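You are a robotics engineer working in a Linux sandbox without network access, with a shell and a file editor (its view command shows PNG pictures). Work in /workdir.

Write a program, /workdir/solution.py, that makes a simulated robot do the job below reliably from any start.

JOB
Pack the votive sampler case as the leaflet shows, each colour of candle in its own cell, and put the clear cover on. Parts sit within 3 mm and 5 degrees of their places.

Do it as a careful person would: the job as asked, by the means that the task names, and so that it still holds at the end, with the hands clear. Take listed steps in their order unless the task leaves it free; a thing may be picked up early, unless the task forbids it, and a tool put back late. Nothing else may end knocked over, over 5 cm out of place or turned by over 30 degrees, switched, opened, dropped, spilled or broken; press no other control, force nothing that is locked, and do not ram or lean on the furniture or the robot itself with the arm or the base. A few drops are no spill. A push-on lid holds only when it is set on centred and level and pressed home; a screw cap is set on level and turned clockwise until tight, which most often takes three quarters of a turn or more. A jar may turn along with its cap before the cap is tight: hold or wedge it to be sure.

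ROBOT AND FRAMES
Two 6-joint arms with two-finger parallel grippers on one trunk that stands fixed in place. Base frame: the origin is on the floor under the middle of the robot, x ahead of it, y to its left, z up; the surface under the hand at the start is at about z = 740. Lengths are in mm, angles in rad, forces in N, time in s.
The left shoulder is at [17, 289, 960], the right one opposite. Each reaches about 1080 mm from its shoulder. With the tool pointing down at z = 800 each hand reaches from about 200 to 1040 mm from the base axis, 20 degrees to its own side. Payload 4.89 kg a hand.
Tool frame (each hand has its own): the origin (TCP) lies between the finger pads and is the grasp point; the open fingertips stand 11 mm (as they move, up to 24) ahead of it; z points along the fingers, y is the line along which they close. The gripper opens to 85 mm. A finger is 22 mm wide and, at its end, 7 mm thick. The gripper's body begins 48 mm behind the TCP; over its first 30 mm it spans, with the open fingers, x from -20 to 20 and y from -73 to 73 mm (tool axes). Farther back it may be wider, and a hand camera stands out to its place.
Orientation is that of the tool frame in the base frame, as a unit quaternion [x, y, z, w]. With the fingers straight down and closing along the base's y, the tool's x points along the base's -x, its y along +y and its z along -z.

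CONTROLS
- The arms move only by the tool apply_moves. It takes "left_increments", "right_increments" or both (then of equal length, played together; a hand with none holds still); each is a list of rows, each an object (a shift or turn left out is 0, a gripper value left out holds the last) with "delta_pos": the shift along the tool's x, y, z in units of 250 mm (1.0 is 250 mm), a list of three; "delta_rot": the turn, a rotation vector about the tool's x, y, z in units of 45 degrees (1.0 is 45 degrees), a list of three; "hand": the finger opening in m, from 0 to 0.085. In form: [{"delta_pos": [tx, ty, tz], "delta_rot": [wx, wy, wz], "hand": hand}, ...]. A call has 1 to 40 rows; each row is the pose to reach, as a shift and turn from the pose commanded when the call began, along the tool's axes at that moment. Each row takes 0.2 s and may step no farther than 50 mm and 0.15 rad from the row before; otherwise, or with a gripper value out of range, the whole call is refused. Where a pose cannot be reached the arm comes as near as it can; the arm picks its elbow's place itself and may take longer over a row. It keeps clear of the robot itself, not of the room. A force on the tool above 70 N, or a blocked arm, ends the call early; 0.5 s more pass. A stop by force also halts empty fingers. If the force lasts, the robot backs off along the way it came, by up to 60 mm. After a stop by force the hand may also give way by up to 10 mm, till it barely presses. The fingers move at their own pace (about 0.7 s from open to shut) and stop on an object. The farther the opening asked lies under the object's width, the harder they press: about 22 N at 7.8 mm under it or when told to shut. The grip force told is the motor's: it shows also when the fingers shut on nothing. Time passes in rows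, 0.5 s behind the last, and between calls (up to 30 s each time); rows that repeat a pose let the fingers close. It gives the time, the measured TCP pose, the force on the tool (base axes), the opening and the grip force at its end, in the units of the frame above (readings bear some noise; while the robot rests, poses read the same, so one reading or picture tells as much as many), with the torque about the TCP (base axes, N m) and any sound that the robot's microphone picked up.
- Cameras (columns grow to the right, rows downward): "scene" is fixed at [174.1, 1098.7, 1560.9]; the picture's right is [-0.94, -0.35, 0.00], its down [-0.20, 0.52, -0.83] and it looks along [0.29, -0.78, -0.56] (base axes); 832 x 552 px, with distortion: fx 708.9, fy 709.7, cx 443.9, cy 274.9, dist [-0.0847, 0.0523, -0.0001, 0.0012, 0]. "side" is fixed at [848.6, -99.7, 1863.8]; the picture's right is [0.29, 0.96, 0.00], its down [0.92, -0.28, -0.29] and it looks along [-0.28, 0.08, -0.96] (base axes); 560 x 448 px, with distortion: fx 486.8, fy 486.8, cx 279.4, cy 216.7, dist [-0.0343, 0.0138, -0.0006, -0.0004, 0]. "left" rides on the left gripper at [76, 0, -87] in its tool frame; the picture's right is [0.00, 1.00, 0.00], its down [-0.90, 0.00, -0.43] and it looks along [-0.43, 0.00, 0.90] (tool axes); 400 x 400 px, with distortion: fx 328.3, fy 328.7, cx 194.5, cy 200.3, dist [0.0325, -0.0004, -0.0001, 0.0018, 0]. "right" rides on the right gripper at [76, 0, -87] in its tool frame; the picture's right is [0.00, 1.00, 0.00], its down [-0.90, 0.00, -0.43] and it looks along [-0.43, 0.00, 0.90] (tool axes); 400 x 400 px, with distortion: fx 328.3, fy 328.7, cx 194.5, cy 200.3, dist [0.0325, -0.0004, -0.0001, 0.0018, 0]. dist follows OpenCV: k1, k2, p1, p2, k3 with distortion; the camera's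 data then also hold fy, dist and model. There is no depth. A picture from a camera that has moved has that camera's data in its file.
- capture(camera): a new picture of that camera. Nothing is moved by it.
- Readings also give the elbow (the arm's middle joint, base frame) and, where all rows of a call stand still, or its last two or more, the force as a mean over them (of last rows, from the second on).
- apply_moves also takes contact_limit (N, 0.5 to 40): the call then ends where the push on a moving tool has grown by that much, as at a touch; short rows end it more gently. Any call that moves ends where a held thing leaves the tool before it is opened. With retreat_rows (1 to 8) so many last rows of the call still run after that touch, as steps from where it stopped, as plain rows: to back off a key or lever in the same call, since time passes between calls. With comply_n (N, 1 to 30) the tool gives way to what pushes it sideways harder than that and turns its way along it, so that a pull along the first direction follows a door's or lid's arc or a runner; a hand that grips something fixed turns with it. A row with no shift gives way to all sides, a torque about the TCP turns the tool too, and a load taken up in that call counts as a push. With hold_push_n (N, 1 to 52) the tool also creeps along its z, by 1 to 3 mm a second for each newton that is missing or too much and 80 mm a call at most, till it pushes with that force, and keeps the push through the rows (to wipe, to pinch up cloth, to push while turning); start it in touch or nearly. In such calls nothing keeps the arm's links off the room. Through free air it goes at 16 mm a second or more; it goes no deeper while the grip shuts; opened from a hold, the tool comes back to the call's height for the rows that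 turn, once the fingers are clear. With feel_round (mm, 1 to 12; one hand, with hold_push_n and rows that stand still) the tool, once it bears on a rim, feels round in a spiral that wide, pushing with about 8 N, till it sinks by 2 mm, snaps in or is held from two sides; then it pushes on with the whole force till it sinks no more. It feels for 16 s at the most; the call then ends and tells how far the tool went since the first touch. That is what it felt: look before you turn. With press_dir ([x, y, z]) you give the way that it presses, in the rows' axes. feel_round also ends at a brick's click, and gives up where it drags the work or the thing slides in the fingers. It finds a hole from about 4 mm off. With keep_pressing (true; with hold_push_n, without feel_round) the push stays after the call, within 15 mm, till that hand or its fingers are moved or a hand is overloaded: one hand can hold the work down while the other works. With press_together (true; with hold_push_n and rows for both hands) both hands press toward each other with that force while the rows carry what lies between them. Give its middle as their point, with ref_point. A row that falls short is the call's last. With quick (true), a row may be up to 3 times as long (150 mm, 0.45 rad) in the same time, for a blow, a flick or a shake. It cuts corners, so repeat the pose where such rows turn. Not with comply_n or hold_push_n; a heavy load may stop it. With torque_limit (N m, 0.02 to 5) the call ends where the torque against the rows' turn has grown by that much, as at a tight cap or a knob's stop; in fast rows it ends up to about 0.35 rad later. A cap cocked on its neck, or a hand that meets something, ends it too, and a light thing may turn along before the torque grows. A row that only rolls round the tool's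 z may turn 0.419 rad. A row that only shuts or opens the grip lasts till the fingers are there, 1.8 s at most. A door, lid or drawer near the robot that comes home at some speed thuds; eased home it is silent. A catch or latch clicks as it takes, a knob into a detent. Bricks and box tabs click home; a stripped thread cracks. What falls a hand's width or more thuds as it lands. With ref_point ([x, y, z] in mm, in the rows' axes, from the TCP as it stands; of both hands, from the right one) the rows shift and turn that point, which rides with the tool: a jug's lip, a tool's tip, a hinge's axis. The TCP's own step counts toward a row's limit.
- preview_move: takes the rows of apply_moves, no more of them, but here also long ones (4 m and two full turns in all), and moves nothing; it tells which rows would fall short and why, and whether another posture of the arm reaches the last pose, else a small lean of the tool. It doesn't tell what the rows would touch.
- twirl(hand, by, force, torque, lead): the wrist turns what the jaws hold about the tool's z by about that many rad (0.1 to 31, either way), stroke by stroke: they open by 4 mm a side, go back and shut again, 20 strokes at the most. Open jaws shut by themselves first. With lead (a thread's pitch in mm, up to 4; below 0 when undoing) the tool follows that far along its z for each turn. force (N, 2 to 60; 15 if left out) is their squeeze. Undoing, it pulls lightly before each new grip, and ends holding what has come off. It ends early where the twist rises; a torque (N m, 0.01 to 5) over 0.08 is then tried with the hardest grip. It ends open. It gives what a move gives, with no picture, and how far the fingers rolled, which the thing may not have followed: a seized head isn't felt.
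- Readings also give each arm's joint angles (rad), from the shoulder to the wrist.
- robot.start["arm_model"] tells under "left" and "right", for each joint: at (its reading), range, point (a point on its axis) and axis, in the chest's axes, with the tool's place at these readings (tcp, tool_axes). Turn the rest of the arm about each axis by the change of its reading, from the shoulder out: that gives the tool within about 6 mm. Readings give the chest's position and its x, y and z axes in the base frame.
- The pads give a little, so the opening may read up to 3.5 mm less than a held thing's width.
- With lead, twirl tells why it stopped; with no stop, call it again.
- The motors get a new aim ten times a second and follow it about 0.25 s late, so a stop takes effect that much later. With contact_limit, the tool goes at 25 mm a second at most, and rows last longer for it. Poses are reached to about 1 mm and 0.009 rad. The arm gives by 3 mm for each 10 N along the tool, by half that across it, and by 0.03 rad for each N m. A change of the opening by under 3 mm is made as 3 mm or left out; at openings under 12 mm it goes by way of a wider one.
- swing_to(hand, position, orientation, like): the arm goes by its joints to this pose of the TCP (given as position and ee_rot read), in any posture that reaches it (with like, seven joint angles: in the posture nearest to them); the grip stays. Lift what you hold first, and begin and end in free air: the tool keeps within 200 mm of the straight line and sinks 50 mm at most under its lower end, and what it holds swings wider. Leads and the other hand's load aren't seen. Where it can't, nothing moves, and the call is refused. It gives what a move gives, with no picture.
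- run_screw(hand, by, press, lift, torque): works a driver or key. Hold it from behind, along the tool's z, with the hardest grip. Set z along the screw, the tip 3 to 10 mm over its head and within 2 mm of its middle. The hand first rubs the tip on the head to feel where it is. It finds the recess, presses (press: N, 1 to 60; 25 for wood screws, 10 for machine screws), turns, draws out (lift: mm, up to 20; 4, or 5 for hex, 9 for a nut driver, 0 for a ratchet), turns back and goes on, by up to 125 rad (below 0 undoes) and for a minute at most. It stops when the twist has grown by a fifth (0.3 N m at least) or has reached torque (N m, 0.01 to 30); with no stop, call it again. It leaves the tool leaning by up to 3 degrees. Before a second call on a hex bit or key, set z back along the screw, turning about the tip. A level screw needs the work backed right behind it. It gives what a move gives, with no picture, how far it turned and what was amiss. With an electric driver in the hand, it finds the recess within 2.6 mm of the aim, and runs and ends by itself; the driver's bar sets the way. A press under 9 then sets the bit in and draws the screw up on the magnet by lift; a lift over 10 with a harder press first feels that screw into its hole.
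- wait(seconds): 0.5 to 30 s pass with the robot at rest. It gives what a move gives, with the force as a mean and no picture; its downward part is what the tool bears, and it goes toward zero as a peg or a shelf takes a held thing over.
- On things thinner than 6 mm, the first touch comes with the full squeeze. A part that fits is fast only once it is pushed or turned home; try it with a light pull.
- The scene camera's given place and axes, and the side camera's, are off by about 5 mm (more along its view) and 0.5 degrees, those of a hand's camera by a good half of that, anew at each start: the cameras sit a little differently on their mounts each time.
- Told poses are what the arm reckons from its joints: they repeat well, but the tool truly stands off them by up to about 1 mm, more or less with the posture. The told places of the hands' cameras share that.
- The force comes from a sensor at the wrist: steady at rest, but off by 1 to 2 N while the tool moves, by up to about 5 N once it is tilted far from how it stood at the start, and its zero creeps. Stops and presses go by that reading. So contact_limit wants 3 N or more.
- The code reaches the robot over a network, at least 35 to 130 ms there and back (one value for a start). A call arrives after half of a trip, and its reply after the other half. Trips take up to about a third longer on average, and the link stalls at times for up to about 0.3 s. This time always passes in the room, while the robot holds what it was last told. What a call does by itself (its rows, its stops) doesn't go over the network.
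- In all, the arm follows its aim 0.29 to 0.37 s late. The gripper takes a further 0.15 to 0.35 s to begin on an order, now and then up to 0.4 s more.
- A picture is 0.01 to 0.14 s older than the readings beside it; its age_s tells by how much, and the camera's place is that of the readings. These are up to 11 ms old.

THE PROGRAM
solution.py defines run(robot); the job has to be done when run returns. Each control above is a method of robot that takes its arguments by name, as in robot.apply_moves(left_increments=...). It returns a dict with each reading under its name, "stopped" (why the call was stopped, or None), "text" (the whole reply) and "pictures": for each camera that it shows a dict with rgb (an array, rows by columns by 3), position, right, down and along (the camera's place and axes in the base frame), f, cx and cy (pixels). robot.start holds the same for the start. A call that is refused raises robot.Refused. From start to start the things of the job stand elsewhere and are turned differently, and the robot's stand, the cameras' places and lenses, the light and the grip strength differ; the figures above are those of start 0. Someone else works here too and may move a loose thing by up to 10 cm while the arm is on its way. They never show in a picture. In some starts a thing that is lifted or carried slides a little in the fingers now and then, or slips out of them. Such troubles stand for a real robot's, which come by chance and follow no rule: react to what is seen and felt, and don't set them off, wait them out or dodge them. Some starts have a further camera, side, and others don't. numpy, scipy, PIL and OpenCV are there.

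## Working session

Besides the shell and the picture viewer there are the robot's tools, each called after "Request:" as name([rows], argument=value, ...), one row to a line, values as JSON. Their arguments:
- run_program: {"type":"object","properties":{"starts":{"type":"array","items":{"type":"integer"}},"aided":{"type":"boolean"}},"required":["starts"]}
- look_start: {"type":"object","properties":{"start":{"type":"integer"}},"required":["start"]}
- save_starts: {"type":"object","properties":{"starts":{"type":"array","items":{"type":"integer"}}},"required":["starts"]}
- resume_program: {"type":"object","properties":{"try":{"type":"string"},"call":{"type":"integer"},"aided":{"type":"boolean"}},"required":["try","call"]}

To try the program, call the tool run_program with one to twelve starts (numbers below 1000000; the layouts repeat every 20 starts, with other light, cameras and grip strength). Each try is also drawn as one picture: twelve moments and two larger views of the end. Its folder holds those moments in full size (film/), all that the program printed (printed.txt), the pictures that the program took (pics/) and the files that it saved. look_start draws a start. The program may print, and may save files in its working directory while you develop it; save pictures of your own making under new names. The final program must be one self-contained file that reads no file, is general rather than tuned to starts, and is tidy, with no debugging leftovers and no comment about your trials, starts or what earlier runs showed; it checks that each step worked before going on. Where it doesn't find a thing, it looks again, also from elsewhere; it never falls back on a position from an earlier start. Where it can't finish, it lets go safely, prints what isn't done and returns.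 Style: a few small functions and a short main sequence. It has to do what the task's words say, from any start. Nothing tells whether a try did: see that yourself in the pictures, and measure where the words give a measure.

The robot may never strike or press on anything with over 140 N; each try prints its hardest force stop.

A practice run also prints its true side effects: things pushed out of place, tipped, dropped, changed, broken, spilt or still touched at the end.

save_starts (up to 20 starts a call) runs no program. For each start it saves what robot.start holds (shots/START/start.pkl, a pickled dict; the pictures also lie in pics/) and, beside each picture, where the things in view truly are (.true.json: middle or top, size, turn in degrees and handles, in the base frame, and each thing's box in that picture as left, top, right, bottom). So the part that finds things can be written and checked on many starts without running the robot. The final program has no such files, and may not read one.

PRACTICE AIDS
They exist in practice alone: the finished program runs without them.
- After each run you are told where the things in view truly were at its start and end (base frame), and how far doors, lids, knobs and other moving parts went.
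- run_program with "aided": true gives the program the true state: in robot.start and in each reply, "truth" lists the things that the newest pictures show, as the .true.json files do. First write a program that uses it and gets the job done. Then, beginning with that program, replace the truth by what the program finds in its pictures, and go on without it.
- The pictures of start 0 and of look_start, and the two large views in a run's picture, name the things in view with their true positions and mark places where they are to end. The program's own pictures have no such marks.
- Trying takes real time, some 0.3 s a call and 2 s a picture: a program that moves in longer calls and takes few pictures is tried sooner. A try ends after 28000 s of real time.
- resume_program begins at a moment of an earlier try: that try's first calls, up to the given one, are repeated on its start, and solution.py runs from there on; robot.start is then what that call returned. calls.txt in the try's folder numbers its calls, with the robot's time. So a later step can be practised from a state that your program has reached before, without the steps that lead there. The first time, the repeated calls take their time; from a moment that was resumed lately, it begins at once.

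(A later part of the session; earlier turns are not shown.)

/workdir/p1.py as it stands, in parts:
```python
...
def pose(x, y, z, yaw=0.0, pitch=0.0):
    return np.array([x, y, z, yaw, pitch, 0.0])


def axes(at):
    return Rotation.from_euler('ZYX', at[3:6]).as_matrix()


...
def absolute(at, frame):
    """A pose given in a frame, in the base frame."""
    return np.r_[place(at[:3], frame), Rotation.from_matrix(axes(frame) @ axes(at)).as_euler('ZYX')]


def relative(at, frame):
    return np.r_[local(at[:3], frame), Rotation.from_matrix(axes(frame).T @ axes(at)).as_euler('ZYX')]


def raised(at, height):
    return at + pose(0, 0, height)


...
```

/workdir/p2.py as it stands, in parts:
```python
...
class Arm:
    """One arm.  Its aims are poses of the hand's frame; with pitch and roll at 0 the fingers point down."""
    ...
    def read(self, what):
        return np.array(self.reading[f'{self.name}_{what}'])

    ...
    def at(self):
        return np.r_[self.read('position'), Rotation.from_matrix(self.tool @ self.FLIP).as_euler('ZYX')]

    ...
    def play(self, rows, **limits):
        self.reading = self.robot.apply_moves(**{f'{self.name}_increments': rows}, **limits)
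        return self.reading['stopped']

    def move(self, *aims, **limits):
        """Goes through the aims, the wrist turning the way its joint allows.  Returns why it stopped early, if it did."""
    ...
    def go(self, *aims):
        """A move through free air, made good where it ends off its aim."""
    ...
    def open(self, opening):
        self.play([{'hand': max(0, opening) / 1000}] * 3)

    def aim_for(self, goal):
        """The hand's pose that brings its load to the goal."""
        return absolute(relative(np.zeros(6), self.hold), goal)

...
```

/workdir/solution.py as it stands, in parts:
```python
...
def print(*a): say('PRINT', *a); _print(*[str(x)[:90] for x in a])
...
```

View /workdir/v/a.png

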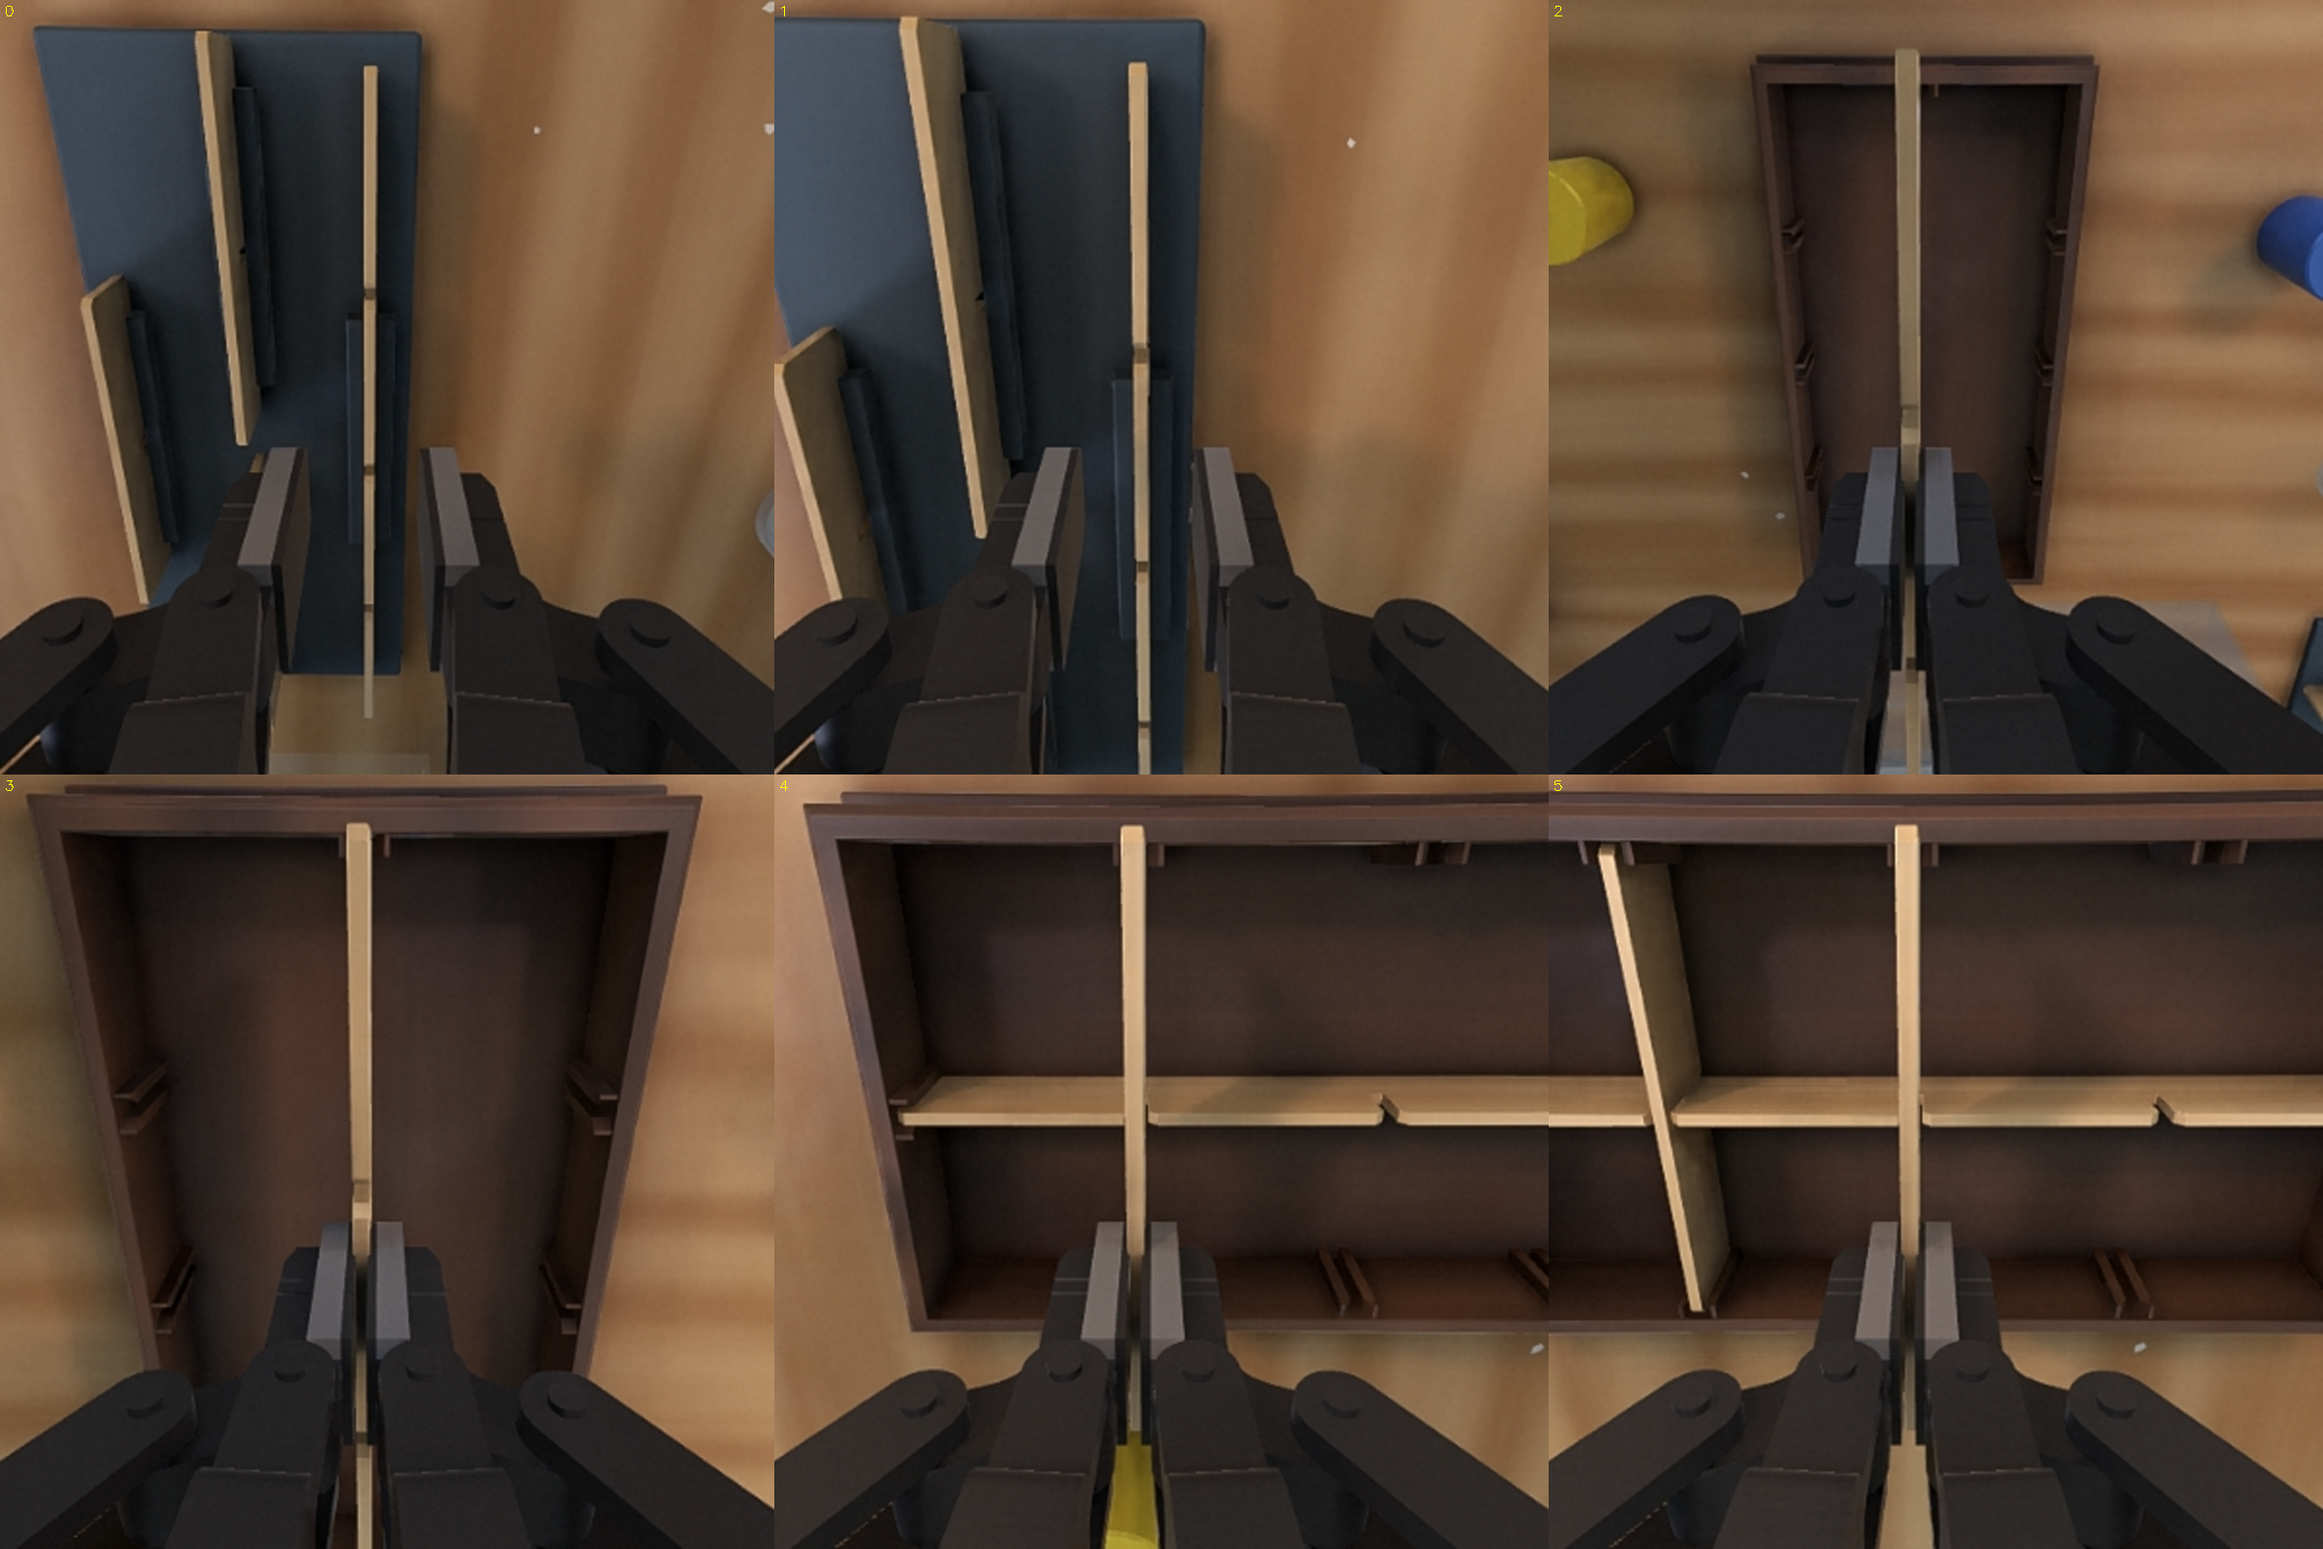

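```bash
cd /workdir && cat > e1.py <<'E'

np.set_printoptions(precision=2, suppress=True, linewidth=200)
def run(robot):
    arm = Arm(robot, 'left'); out = open('exp.txt', 'w')
    arm.reading = robot.wait(seconds=.5)
    LONG = arm.at[0] < 520
    if LONG:
        arm.hold = np.array([36.9, .35, -36.85, 0, 0, 0]); goal = pose(537.79, -33.65, 745, np.radians(-1.466))
    else:
        arm.hold = np.array([-21.6, 0, -36.75, 0, 0, 0]); goal = pose(536.76, -33.85, 745, np.radians(-1.475 - 90))
    for dx, dy in [(0, 0), (.6, 0), (-.6, 0), (0, .6), (0, -.6), (1.2, 0), (-1.2, 0), (0, 1.2), (0, -1.2), (0, 0)]:
        g = arm.aim_for(absolute(pose(dx, dy, 0), goal))
        arm.go(raised(g, 32)); arm.move(raised(g, 32))
        arm.reading = robot.wait(seconds=.5)
        f0, t0 = arm.read('force'), arm.read('torque'); A = axes(g)
        print('offset', dx, dy, file=out)
        for k in range(14):
            arm.play([{'delta_pos': [0, 0, 1 / 250]}] * 4)
            f, t = (arm.read('force') - f0) @ A, (arm.read('torque') - t0) @ A
            r = relative(arm.at, g)
            print('   ', r[:3], np.degrees(r[3:]), 'F', f, 'T', t, file=out)
            if f[2] > 3: break
        arm.move(raised(arm.at, 32 - r[2]))
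    print(arm.reading['text'], file=out)
    out.close()
E
cat p1.py p2.py e1.py > solution.py
```

```text
(no output)
```

Request:
resume_program(try="013_start56", call=73, aided=true)

```text
start 56: the program ran to its end; ended at 393 s after 184 calls; force stops 0; side effects: divider0 is still touched; picture: runs/014_start56/film.png
truly, at the start (base frame, mm): sampler case middle [538.0, -34.0, 757.0], turned -1.0 degrees; long divider middle [809.0, 320.0, 760.0], turned -90.0 degrees; short divider middle [769.0, 386.0, 760.0], turned -90.0 degrees; short divider middle [769.0, 254.0, 760.0], turned -90.0 degrees; short divider middle [729.0, 320.0, 760.0], turned -90.0 degrees; votive glass middle [527.0, 209.0, 760.0], turned 46.0 degrees; votive candle middle [700.0, -283.0, 767.0], turned -81.0 degrees; votive glass middle [598.0, 317.0, 760.0], turned -107.0 degrees; votive candle middle [550.0, -424.0, 767.0], turned -87.0 degrees; votive glass middle [613.0, 196.0, 760.0], turned 14.0 degrees; votive candle middle [464.0, -178.0, 767.0], turned -47.0 degrees; votive glass middle [423.0, 206.0, 760.0], turned -56.0 degrees; votive candle middle [597.0, -347.0, 767.0], turned 133.0 degrees; votive glass middle [550.0, 432.0, 760.0], turned 36.0 degrees; votive candle middle [487.0, 134.0, 767.0], turned 162.0 degrees; votive glass middle [981.0, 283.0, 760.0], turned -61.0 degrees
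truly, at the end (base frame, mm): sampler case middle [537.0, -34.0, 757.0], turned -2.0 degrees; long divider middle [537.0, -35.0, 787.0], turned -2.0 degrees; short divider middle [770.0, 386.0, 760.0], turned -90.0 degrees; short divider middle [769.0, 254.0, 760.0], turned -90.0 degrees; short divider middle [730.0, 320.0, 760.0], turned -90.0 degrees; votive glass middle [527.0, 209.0, 760.0], turned 46.0 degrees; votive candle middle [700.0, -283.0, 767.0], turned -81.0 degrees; votive glass middle [598.0, 317.0, 760.0], turned -107.0 degrees; votive candle middle [550.0, -424.0, 767.0], turned -87.0 degrees; votive glass middle [613.0, 196.0, 760.0], turned 14.0 degrees; votive candle middle [464.0, -178.0, 767.0], turned -47.0 degrees; votive glass middle [423.0, 206.0, 760.0], turned -56.0 degrees; votive candle middle [597.0, -347.0, 767.0], turned 133.0 degrees; votive glass middle [550.0, 432.0, 760.0], turned 36.0 degrees; votive candle middle [487.0, 134.0, 767.0], turned 162.0 degrees; votive glass middle [981.0, 283.0, 760.0], turned -61.0 degrees
```

Request:
resume_program(try="013_start56", call=207, aided=true)

```text
start 56: the program ran to its end; ended at 619 s after 186 calls; force stops 0; side effects: divider3 is still touched; picture: runs/015_start56/film.png
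truly, at the start (base frame, mm): sampler case middle [538.0, -34.0, 757.0], turned -1.0 degrees; long divider middle [809.0, 320.0, 760.0], turned -90.0 degrees; short divider middle [769.0, 386.0, 760.0], turned -90.0 degrees; short divider middle [769.0, 254.0, 760.0], turned -90.0 degrees; short divider middle [729.0, 320.0, 760.0], turned -90.0 degrees; votive glass middle [527.0, 209.0, 760.0], turned 46.0 degrees; votive candle middle [700.0, -283.0, 767.0], turned -81.0 degrees; votive glass middle [598.0, 317.0, 760.0], turned -107.0 degrees; votive candle middle [550.0, -424.0, 767.0], turned -87.0 degrees; votive glass middle [613.0, 196.0, 760.0], turned 14.0 degrees; votive candle middle [464.0, -178.0, 767.0], turned -47.0 degrees; votive glass middle [423.0, 206.0, 760.0], turned -56.0 degrees; votive candle middle [597.0, -347.0, 767.0], turned 133.0 degrees; votive glass middle [550.0, 432.0, 760.0], turned 36.0 degrees; votive candle middle [487.0, 134.0, 767.0], turned 162.0 degrees; votive glass middle [981.0, 283.0, 760.0], turned -61.0 degrees
truly, at the end (base frame, mm): sampler case middle [537.0, -34.0, 757.0], turned -1.0 degrees; long divider middle [537.0, -33.0, 759.0], turned -1.0 degrees; short divider middle [769.0, 386.0, 760.0], turned -90.0 degrees; short divider middle [478.0, -32.0, 759.0], turned 89.0 degrees; short divider middle [537.0, -33.0, 794.0], turned 88.0 degrees; votive glass middle [527.0, 209.0, 760.0], turned 46.0 degrees; votive candle middle [700.0, -283.0, 767.0], turned -81.0 degrees; votive glass middle [598.0, 317.0, 760.0], turned -107.0 degrees; votive candle middle [550.0, -424.0, 767.0], turned -87.0 degrees; votive glass middle [613.0, 196.0, 760.0], turned 14.0 degrees; votive candle middle [464.0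, -178.0, 767.0], turned -47.0 degrees; votive glass middle [423.0, 206.0, 760.0], turned -56.0 degrees; votive candle middle [597.0, -347.0, 767.0], turned 133.0 degrees; votive glass middle [550.0, 432.0, 760.0], turned 36.0 degrees; votive candle middle [487.0, 134.0, 767.0], turned 162.0 degrees; votive glass middle [981.0, 283.0, 760.0], turned -61.0 degrees
```

```bash
cd /workdir; awk '/^offset/{print; n=0; next} {print}' runs/014_start56/exp.txt | sed 's/  */ /g' | cut -c1-110 | head -75; tail -25 runs/014_start56/exp.txt | cut -c1-200
```

```text
offset 0 0
 [ 0.01 -0.04 31.15] [ 0.09 0.11 -0.57] F [-0.2 0.09 0.4 ] T [-0.03 -0.05 0. ]
 [-0.09 -0.15 29.95] [ 0.09 0.11 -0.57] F [-0.21 0.29 0.4 ] T [-0.06 -0.04 0. ]
 [ 0.01 -0.14 29.15] [ 0.09 0.11 -0.57] F [-0.31 0.19 0.5 ] T [-0.02 -0.05 0.01]
 [-0.19 -0.05 27.95] [ 0.09 0.11 -0.57] F [-0.21 0.39 0.2 ] T [-0.07 -0.02 0.02]
 [-0.19 -0.25 26.85] [ 0.09 0.11 -0.57] F [-0.6 0.08 0.3 ] T [-0.03 -0.08 0.03]
 [ 0.01 -0.14 25.95] [ 0.09 0.11 -0.57] F [-0.11 0.4 0.6 ] T [-0.07 -0.03 0.02]
 [ 0.01 0.06 24.85] [ 0.09 0.11 -0.57] F [0.09 0.4 0.3 ] T [-0.04 0.01 -0.01]
 [-0.09 0.05 23.85] [ 0.09 0.11 -0.57] F [-0.31 0.39 0.6 ] T [-0.06 -0.05 0. ]
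 [-0.19 -0.15 22.65] [ 0.09 0.11 -0.57] F [-0.21 0.19 0.3 ] T [-0.04 -0.02 0.01]
 [ 0.01 -0.04 21.65] [ 0.09 0.11 -0.57] F [-0.11 0.3 0. ] T [-0.06 -0.02 0.02]
 [-0.29 -0.05 20.55] [ 0.09 0.11 -0.57] F [0. 0. 0.3] T [0. 0. 0.01]
 [ 0. 0.16 19.45] [ 0.09 0.11 -0.57] F [-0.7 0.18 0.4 ] T [-0.03 -0.08 0. ]
 [ 0. 0.16 19.45] [ 0.09 0.11 -0.57] F [-0.41 0.49 0.2 ] T [-0.07 -0.04 0. ]
 [-0.19 -0.15 17.75] [ 0.09 0.11 -0.57] F [0.08 0.6 0.1 ] T [-0.08 0.03 0. ]
offset 0.6 0
 [ 0.62 -0.41 31.15] [0.09 0. 0.11] F [-0.2 -0.11 0.5 ] T [ 0.01 -0.01 0.01]
 [ 0.82 -0.41 29.95] [0.09 0. 0.11] F [0.1 0. 0.9] T [-0. 0.03 0.01]
 [ 0.82 -0.41 28.95] [0.09 0. 0.11] F [-0.01 0.3 0.6 ] T [-0.04 0.01 0.02]
 [ 0.72 -0.41 27.85] [0.09 0. 0.11] F [-0.22 0.69 0.3 ] T [-0.09 -0.01 0.02]
 [ 0.61 -0.21 27.25] [ 0.09 -0.11 0.12] F [-0.91 0.28 1. ] T [-0.04 -0.13 0.05]
 [ 0.72 -0.41 26.65] [ 0.09 -0.34 0.12] F [-0.61 0.48 1.5 ] T [-0.06 -0.14 0.04]
 [ 0.51 -0.22 25.55] [ 0.09 -0.34 0.12] F [-1.3 0.07 2.1 ] T [-0. -0.25 0.04]
 [ 0.12 -0.53 24.05] [ 0.09 -0.11 0.12] F [-0.9 -0.12 1. ] T [ 0.02 -0.09 0.03]
 [ 0.12 -0.43 23.45] [ 0.09 -0.23 0.12] F [-1.21 0.27 2. ] T [-0.03 -0.18 0.04]
 [ 0.22 -0.42 22.65] [ 0.09 -0.34 0.12] F [-1.21 0.57 1.8 ] T [-0.06 -0.23 0.03]
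 [ 0.12 -0.43 20.95] [0.09 0. 0.11] F [ 0.3 -0.09 0.5 ] T [-0. 0.11 0.02]
 [ 0.22 -0.42 19.85] [0.09 0. 0.11] F [ 0. -0.1 0.2] T [0.02 0.02 0.04]
 [ 0.02 -0.33 18.95] [0.09 0. 0.11] F [-0.49 -0.31 0.4 ] T [ 0.03 -0.06 0.04]
 [ 0.02 -0.53 17.65] [0.09 0. 0.11] F [-0.29 -0.51 0.2 ] T [0.06 0. 0.04]
offset -0.6 0
 [ 0.12 -0.46 31.45] [0.09 0. 0.11] F [-0.31 0.19 0.2 ] T [-0.03 -0.05 0. ]
 [ 0.42 -0.35 29.45] [0.09 0.12 0.11] F [ 0.21 -0.19 0.5 ] T [0.01 0. 0.01]
 [ 0.51 -0.25 29.15] [0.09 0.35 0.11] F [ 0.9 -0.08 2.3 ] T [0.01 0.15 0. ]
 [-0.21 0.64 27.95] [0.21 0.23 0.11] F [ 1.12 -0.67 1.4 ] T [-0.01 0.06 0.03]
 [-0.11 0.54 27.55] [0.21 0.34 0.11] F [ 1.01 -0.27 2.2 ] T [-0.04 0.14 0.03]
 [ 0.3 0.35 26.25] [0.09 0.35 0.11] F [ 1.13 -1.07 2.8 ] T [0.07 0.15 0.01]
 [-0. 0.44 24.05] [0.09 0. 0.11] F [ 0.11 -0.3 0.1 ] T [ 0.01 0.02 -0.02]
 [-0. 0.44 24.15] [0.09 0. 0.11] F [ 0. -0.1 0.3] T [ 0. 0. -0.04]
 [-0.21 0.54 23.25] [0.09 0. 0.11] F [ 0.31 -0.39 0.3 ] T [ 0.04 0.04 -0.03]
 [-0.31 0.53 22.15] [0.09 0. 0.11] F [ 0.31 -0.39 0.7 ] T [ 0.04 0.02 -0.02]
 [-0.3 0.43 21.05] [0.09 0. 0.11] F [ 0.02 -0.6 0.3 ] T [ 0.06 0. -0.01]
 [-0.4 0.43 19.85] [0.09 0. 0.11] F [ 0.31 -0.39 0.2 ] T [ 0.05 0.05 -0.01]
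 [-0.31 0.53 18.95] [0.09 0. 0.11] F [ 0.41 -0.39 0.1 ] T [ 0.07 0.03 -0.01]
 [-0.2 0.34 17.75] [0.09 0. 0.11] F [ 0.3 -0.09 0.1 ] T [ 0.01 0.03 -0.01]
offset 0 0.6
 [-0.28 -0.95 31.45] [0.21 0.12 0.34] F [-0.09 -0.3 0.4 ] T [ 0.05 -0.03 0.01]
 [-0.29 -0.65 30.45] [0.21 0.12 0.34] F [-0.19 -0.31 0.1 ] T [ 0.05 -0.04 0. ]
 [-0.29 -0.85 29.35] [0.21 0.12 0.23] F [-0.08 -0.6 0.2 ] T [ 0.09 -0.04 0.01]
 [-0.49 -0.76 28.25] [0.21 0.12 0.23] F [-0.39 -0.41 0.3 ] T [ 0.04 -0.09 0.02]
 [-0.48 -0.96 27.55] [0.21 0.12 0.23] F [-0.19 -0.5 0.3 ] T [ 0.08 -0.05 0.02]
 [-0.49 -0.86 26.25] [0.21 0.12 0.23] F [-0.08 -0.7 0.5 ] T [ 0.1 -0.01 0.02]
 [-0.59 -0.76 25.25] [0.21 0.12 0.23] F [-0.09 -0.4 0.6 ] T [0.06 0. 0.01]
 [-0.39 -0.75 24.15] [0.21 0.12 0.34] F [-0.1 0.1 0.6] T [ 0.01 0.01 -0.01]
 [-0.59 -0.66 23.15] [0.21 0.12 0.34] F [ 0.11 -0.3 0.8 ] T [0.06 0.02 0. ]
 [-0.38 -0.95 22.15] [0.21 0.12 0.34] F [-0.29 -0.21 1. ] T [ 0.02 -0.04 -0.01]
 [-0.59 -0.86 21.25] [0.21 0.12 0.23] F [-0.1 -0.1 0.9] T [-0.01 0.01 -0.02]
 [-0.39 -0.85 20.05] [0.21 0.12 0.34] F [-0.29 -0.41 0.5 ] T [ 0.05 -0.03 0.01]
 [-0.39 -0.75 18.95] [0.21 0.12 0.23] F [-0.1 -0.1 0.3] T [0.01 0.01 0. ]
 [-0.29 -0.85 18.15] [0.21 0.12 0.23] F [-0.09 -0.3 0.6 ] T [0.04 0. 0.01]
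offset 0 -0.6
 [-0.07 -0.15 30.45] [ 0.21 -0.23 -0.23] F [-0.21 0.29 0. ] T [-0.04 -0.01 -0.01]
 [-0.07 -0.15 29.35] [ 0.21 -0.23 -0.23] F [-0.21 0.49 0.5 ] T [-0.08 -0.02 0.01]
 [-0.07 -0.15 29.45] [ 0.21 -0.23 -0.23] F [-0.41 0.49 0.1 ] T [-0.09 -0.05 0. ]
 [ 0.13 -0.14 27.35] [ 0.21 -0.23 -0.23] F [-0.01 0.5 0.3 ] T [-0.04 0.01 0. ]
 [-0.07 -0.25 26.65] [ 0.21 -0.12 -0.23] F [-0.41 0.39 0.5 ] T [-0.04 -0.04 0. ]
 [-0.18 0.05 25.45] [ 0.21 -0.12 -0.11] F [-0.33 0.99 1. ] T [-0.04 -0. -0.03]
 [-0.19 0.35 24.95] [ 0.21 -0.12 -0.11] F [-0.34 1.49 2.2 ] T [ 0.03 -0.03 -0.03]
 [ 0.23 -0.14 23.65] [ 0.21 -0.23 -0.23] F [-0.72 0.58 0.6 ] T [-0.08 -0.1 0. ]
 [ 0.13 -0.24 22.85] [ 0.21 -0.23 -0.23] F [0.08 0.7 0.7 ] T [-0.08 0.01 0.01]
 [ 0.23 -0.14 21.65] [ 0.21 -0.23 -0.23] F [-0.22 0.69 0.2 ] T [-0.08 -0.03 0. ]
 [ 0.23 -0.24 20.45] [ 0.21 -0.23 -0.23] F [0.09 0.3 0.7 ] T [-0.02 -0. -0.01]
 [ 0.23 -0.24 19.45] [ 0.21 -0.23 -0.23] F [-0.41 0.49 0.3 ] T [-0.05 -0.06 0. ]
 [ 0.33 -0.34 18.55] [ 0.21 -0.23 -0.23] F [-0.41 0.49 0.3 ] T [-0.05 -0.06 0.01]
 [ 0.12 -0.04 17.65] [ 0.21 -0.23 -0.23] F [-0.52 0.59 0.7 ] T [-0.04 -0.07 0.01]
    [ 0.02 -0.54 20.15] [-0.14 -0.12 -0.34] F [0.28 0.71 0.9 ] T [-0.09  0.04  0.03]
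    [ 0.32 -0.44 19.05] [-0.14 -0.12 -0.34] F [0.58 0.92 1.9 ] T [-0.08  0.22  0.04]
    [ 0.32 -0.44 19.05] [-0.14 -0.12 -0.34] F [-0.01  0.3   3.3 ] T [-0.    0.03  0.03]
time_s: 393.4
left_position: [500.9, -33.5, 813.3]
left_ee_rot: [0.014, 1.0, -0.003, 0.001]
left_force: [-0.2, -0.6, -0.3]
left_mean force: [-0.38, -0.53, -0.22]
left_torque: [0.09, -0.03, -0.03]
left_opening: 2.7
left_grip_force: 17.5
left_joint angles: [0.585, 0.564, 0.0, 1.745, 2.314, 1.567, 0.557]
left_elbow: [246.3, 289.1, 1319.0]
right_position: [340.3, -369.4, 1059.7]
right_ee_rot: [0.0, 1.0, 0.0, -0.002]
right_force: [-0.4, 0.5, 0.3]
right_mean force: [-0.19, 0.4, 0.34]
right_torque: [-0.07, -0.07, 0.01]
right_opening: 85.3
right_grip_force: 0.1
right_joint angles: [-0.311, -0.6, 0.0, 2.194, 1.59, 1.573, -0.311]
right_elbow: [-166.1, -340.1, 1311.2]
left joints allow a turn about the tool's z of: [3.491, -2.443]
chest position: [0.0, 0.0, 960.1]
chest axes: [[1.0, 0.0, 0.0], [0.0, 1.0, 0.0], [0.0, 0.0, 1.0]]
```

```bash
cd /workdir && cat > t_x.py <<'E'
import sys,re,numpy as np
for d in sys.argv[1:]:
    print(d)
    for blk in open(f'runs/{d}/exp.txt').read().split('time_s')[0].split('offset')[1:]:
        L=blk.strip().split('\n'); R=np.array([[float(x) for x in re.findall(r'-?\d+\.?\d*',l)] for l in L[1:]])
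        o=np.array([float(x) for x in L[0].split()])
        k=R[:,8].argmax()
        print(o,'true off',(R[0,:2]+o).round(1),'yaw',R[0,3],'| Fz',' '.join('%.0f:%.1f'%(r[2],r[8]) for r in R if r[8]>.9),'| at max F',R[k,6:9],'T',R[k,9:])
E
python3 t_x.py 014_start56 015_start56; grep -c . runs/015_start56/exp.txt
```

```text
014_start56
[0. 0.] true off [ 0. -0.] yaw 0.09 | Fz  | at max F [-0.11  0.4   0.6 ] T [-0.07 -0.03  0.02]
[0.6 0. ] true off [ 1.2 -0.4] yaw 0.09 | Fz 27:1.0 27:1.5 26:2.1 24:1.0 23:2.0 23:1.8 | at max F [-1.3   0.07  2.1 ] T [-0.   -0.25  0.04]
[-0.6  0. ] true off [-0.5 -0.5] yaw 0.09 | Fz 29:2.3 28:1.4 28:2.2 26:2.8 | at max F [ 1.13 -1.07  2.8 ] T [0.07 0.15 0.01]
[0.  0.6] true off [-0.3 -0.4] yaw 0.21 | Fz 22:1.0 | at max F [-0.29 -0.21  1.  ] T [ 0.02 -0.04 -0.01]
[ 0.  -0.6] true off [-0.1 -0.8] yaw 0.21 | Fz 25:1.0 25:2.2 | at max F [-0.34  1.49  2.2 ] T [ 0.03 -0.03 -0.03]
[1.2 0. ] true off [ 1.4 -0.8] yaw -0.37 | Fz 27:1.7 26:1.9 25:2.0 24:1.8 23:1.8 22:2.3 21:2.2 19:2.5 19:1.4 | at max F [-0.99 -0.23  2.5 ] T [ 0.04 -0.21  0.03]
[-1.2  0. ] true off [-0.5  0.5] yaw -0.37 | Fz 31:1.4 30:1.4 28:1.8 28:1.3 27:1.8 26:3.0 25:1.5 24:1.6 23:1.8 22:1.8 21:1.2 21:1.5 19:2.4 19:4.3 | at max F [ 1.53 -1.16  4.3 ] T [-0.07  0.06 -0.03]
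[0.  1.2] true off [-0.3  0.4] yaw 0.09 | Fz 20:1.0 19:2.4 19:3.2 | at max F [ 1.82 -0.75  3.2 ] T [ 0.07  0.21 -0.01]
[ 0.  -1.2] true off [-0.2 -1. ] yaw 0.2 | Fz 19:3.0 19:5.6 | at max F [-0.13  1.2   5.6 ] T [-0.05  0.12 -0.01]
[0. 0.] true off [ 0.8 -0.5] yaw -0.14 | Fz 19:1.9 19:3.3 | at max F [-0.01  0.3   3.3 ] T [-0.    0.03  0.03]
015_start56
[0. 0.] true off [-0.6  0.2] yaw -0.15 | Fz 28:1.1 27:1.8 27:2.5 26:2.6 24:3.0 24:2.6 23:2.4 22:2.6 20:2.1 | at max F [1.79 0.45 3.  ] T [-0.05  0.24 -0.01]
[0.6 0. ] true off [0.1 0. ] yaw -0.15 | Fz  | at max F [0.  0.  0.8] T [-0.01 -0.03  0.01]
[-0.6  0. ] true off [-0.6 -0.8] yaw 0.02 | Fz 20:2.4 20:2.7 18:2.9 | at max F [ 1.1  -0.07  2.9 ] T [0.03 0.11 0.02]
[0.  0.6] true off [0.2 0. ] yaw -0.15 | Fz 19:1.0 | at max F [-0.21  0.49  1.  ] T [-0.08 -0.01  0.01]
[ 0.  -0.6] true off [ 0.3 -1.3] yaw -0.15 | Fz 30:1.7 29:2.1 19:1.1 18:1.2 | at max F [-0.44  1.59  2.1 ] T [-0.03 -0.11  0.04]
[1.2 0. ] true off [ 1.2 -0.3] yaw 0.34 | Fz  | at max F [-0.2   0.09  0.7 ] T [-0.1  -0.05 -0.02]
[-1.2  0. ] true off [-1.3  0.8] yaw -0.15 | Fz 20:3.0 19:2.7 | at max F [-0.09 -0.5   3.  ] T [-0.01  0.13  0.02]
[0.  1.2] true off [0.1 1.7] yaw 0.02 | Fz 30:1.4 30:2.2 | at max F [-0.37 -1.01  2.2 ] T [-0.03 -0.01 -0.03]
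[ 0.  -1.2] true off [ 0.1 -1. ] yaw 0.02 | Fz 30:1.8 30:2.0 23:1.6 22:1.4 20:1.1 18:1.1 | at max F [-1.13  1.17  2.  ] T [ 0.01 -0.1   0.03]
[0. 0.] true off [0.6 0.5] yaw 0.02 | Fz 30:1.7 29:1.4 | at max F [ 0.12 -0.9   1.7 ] T [-0.04  0.06 -0.02]
172
```

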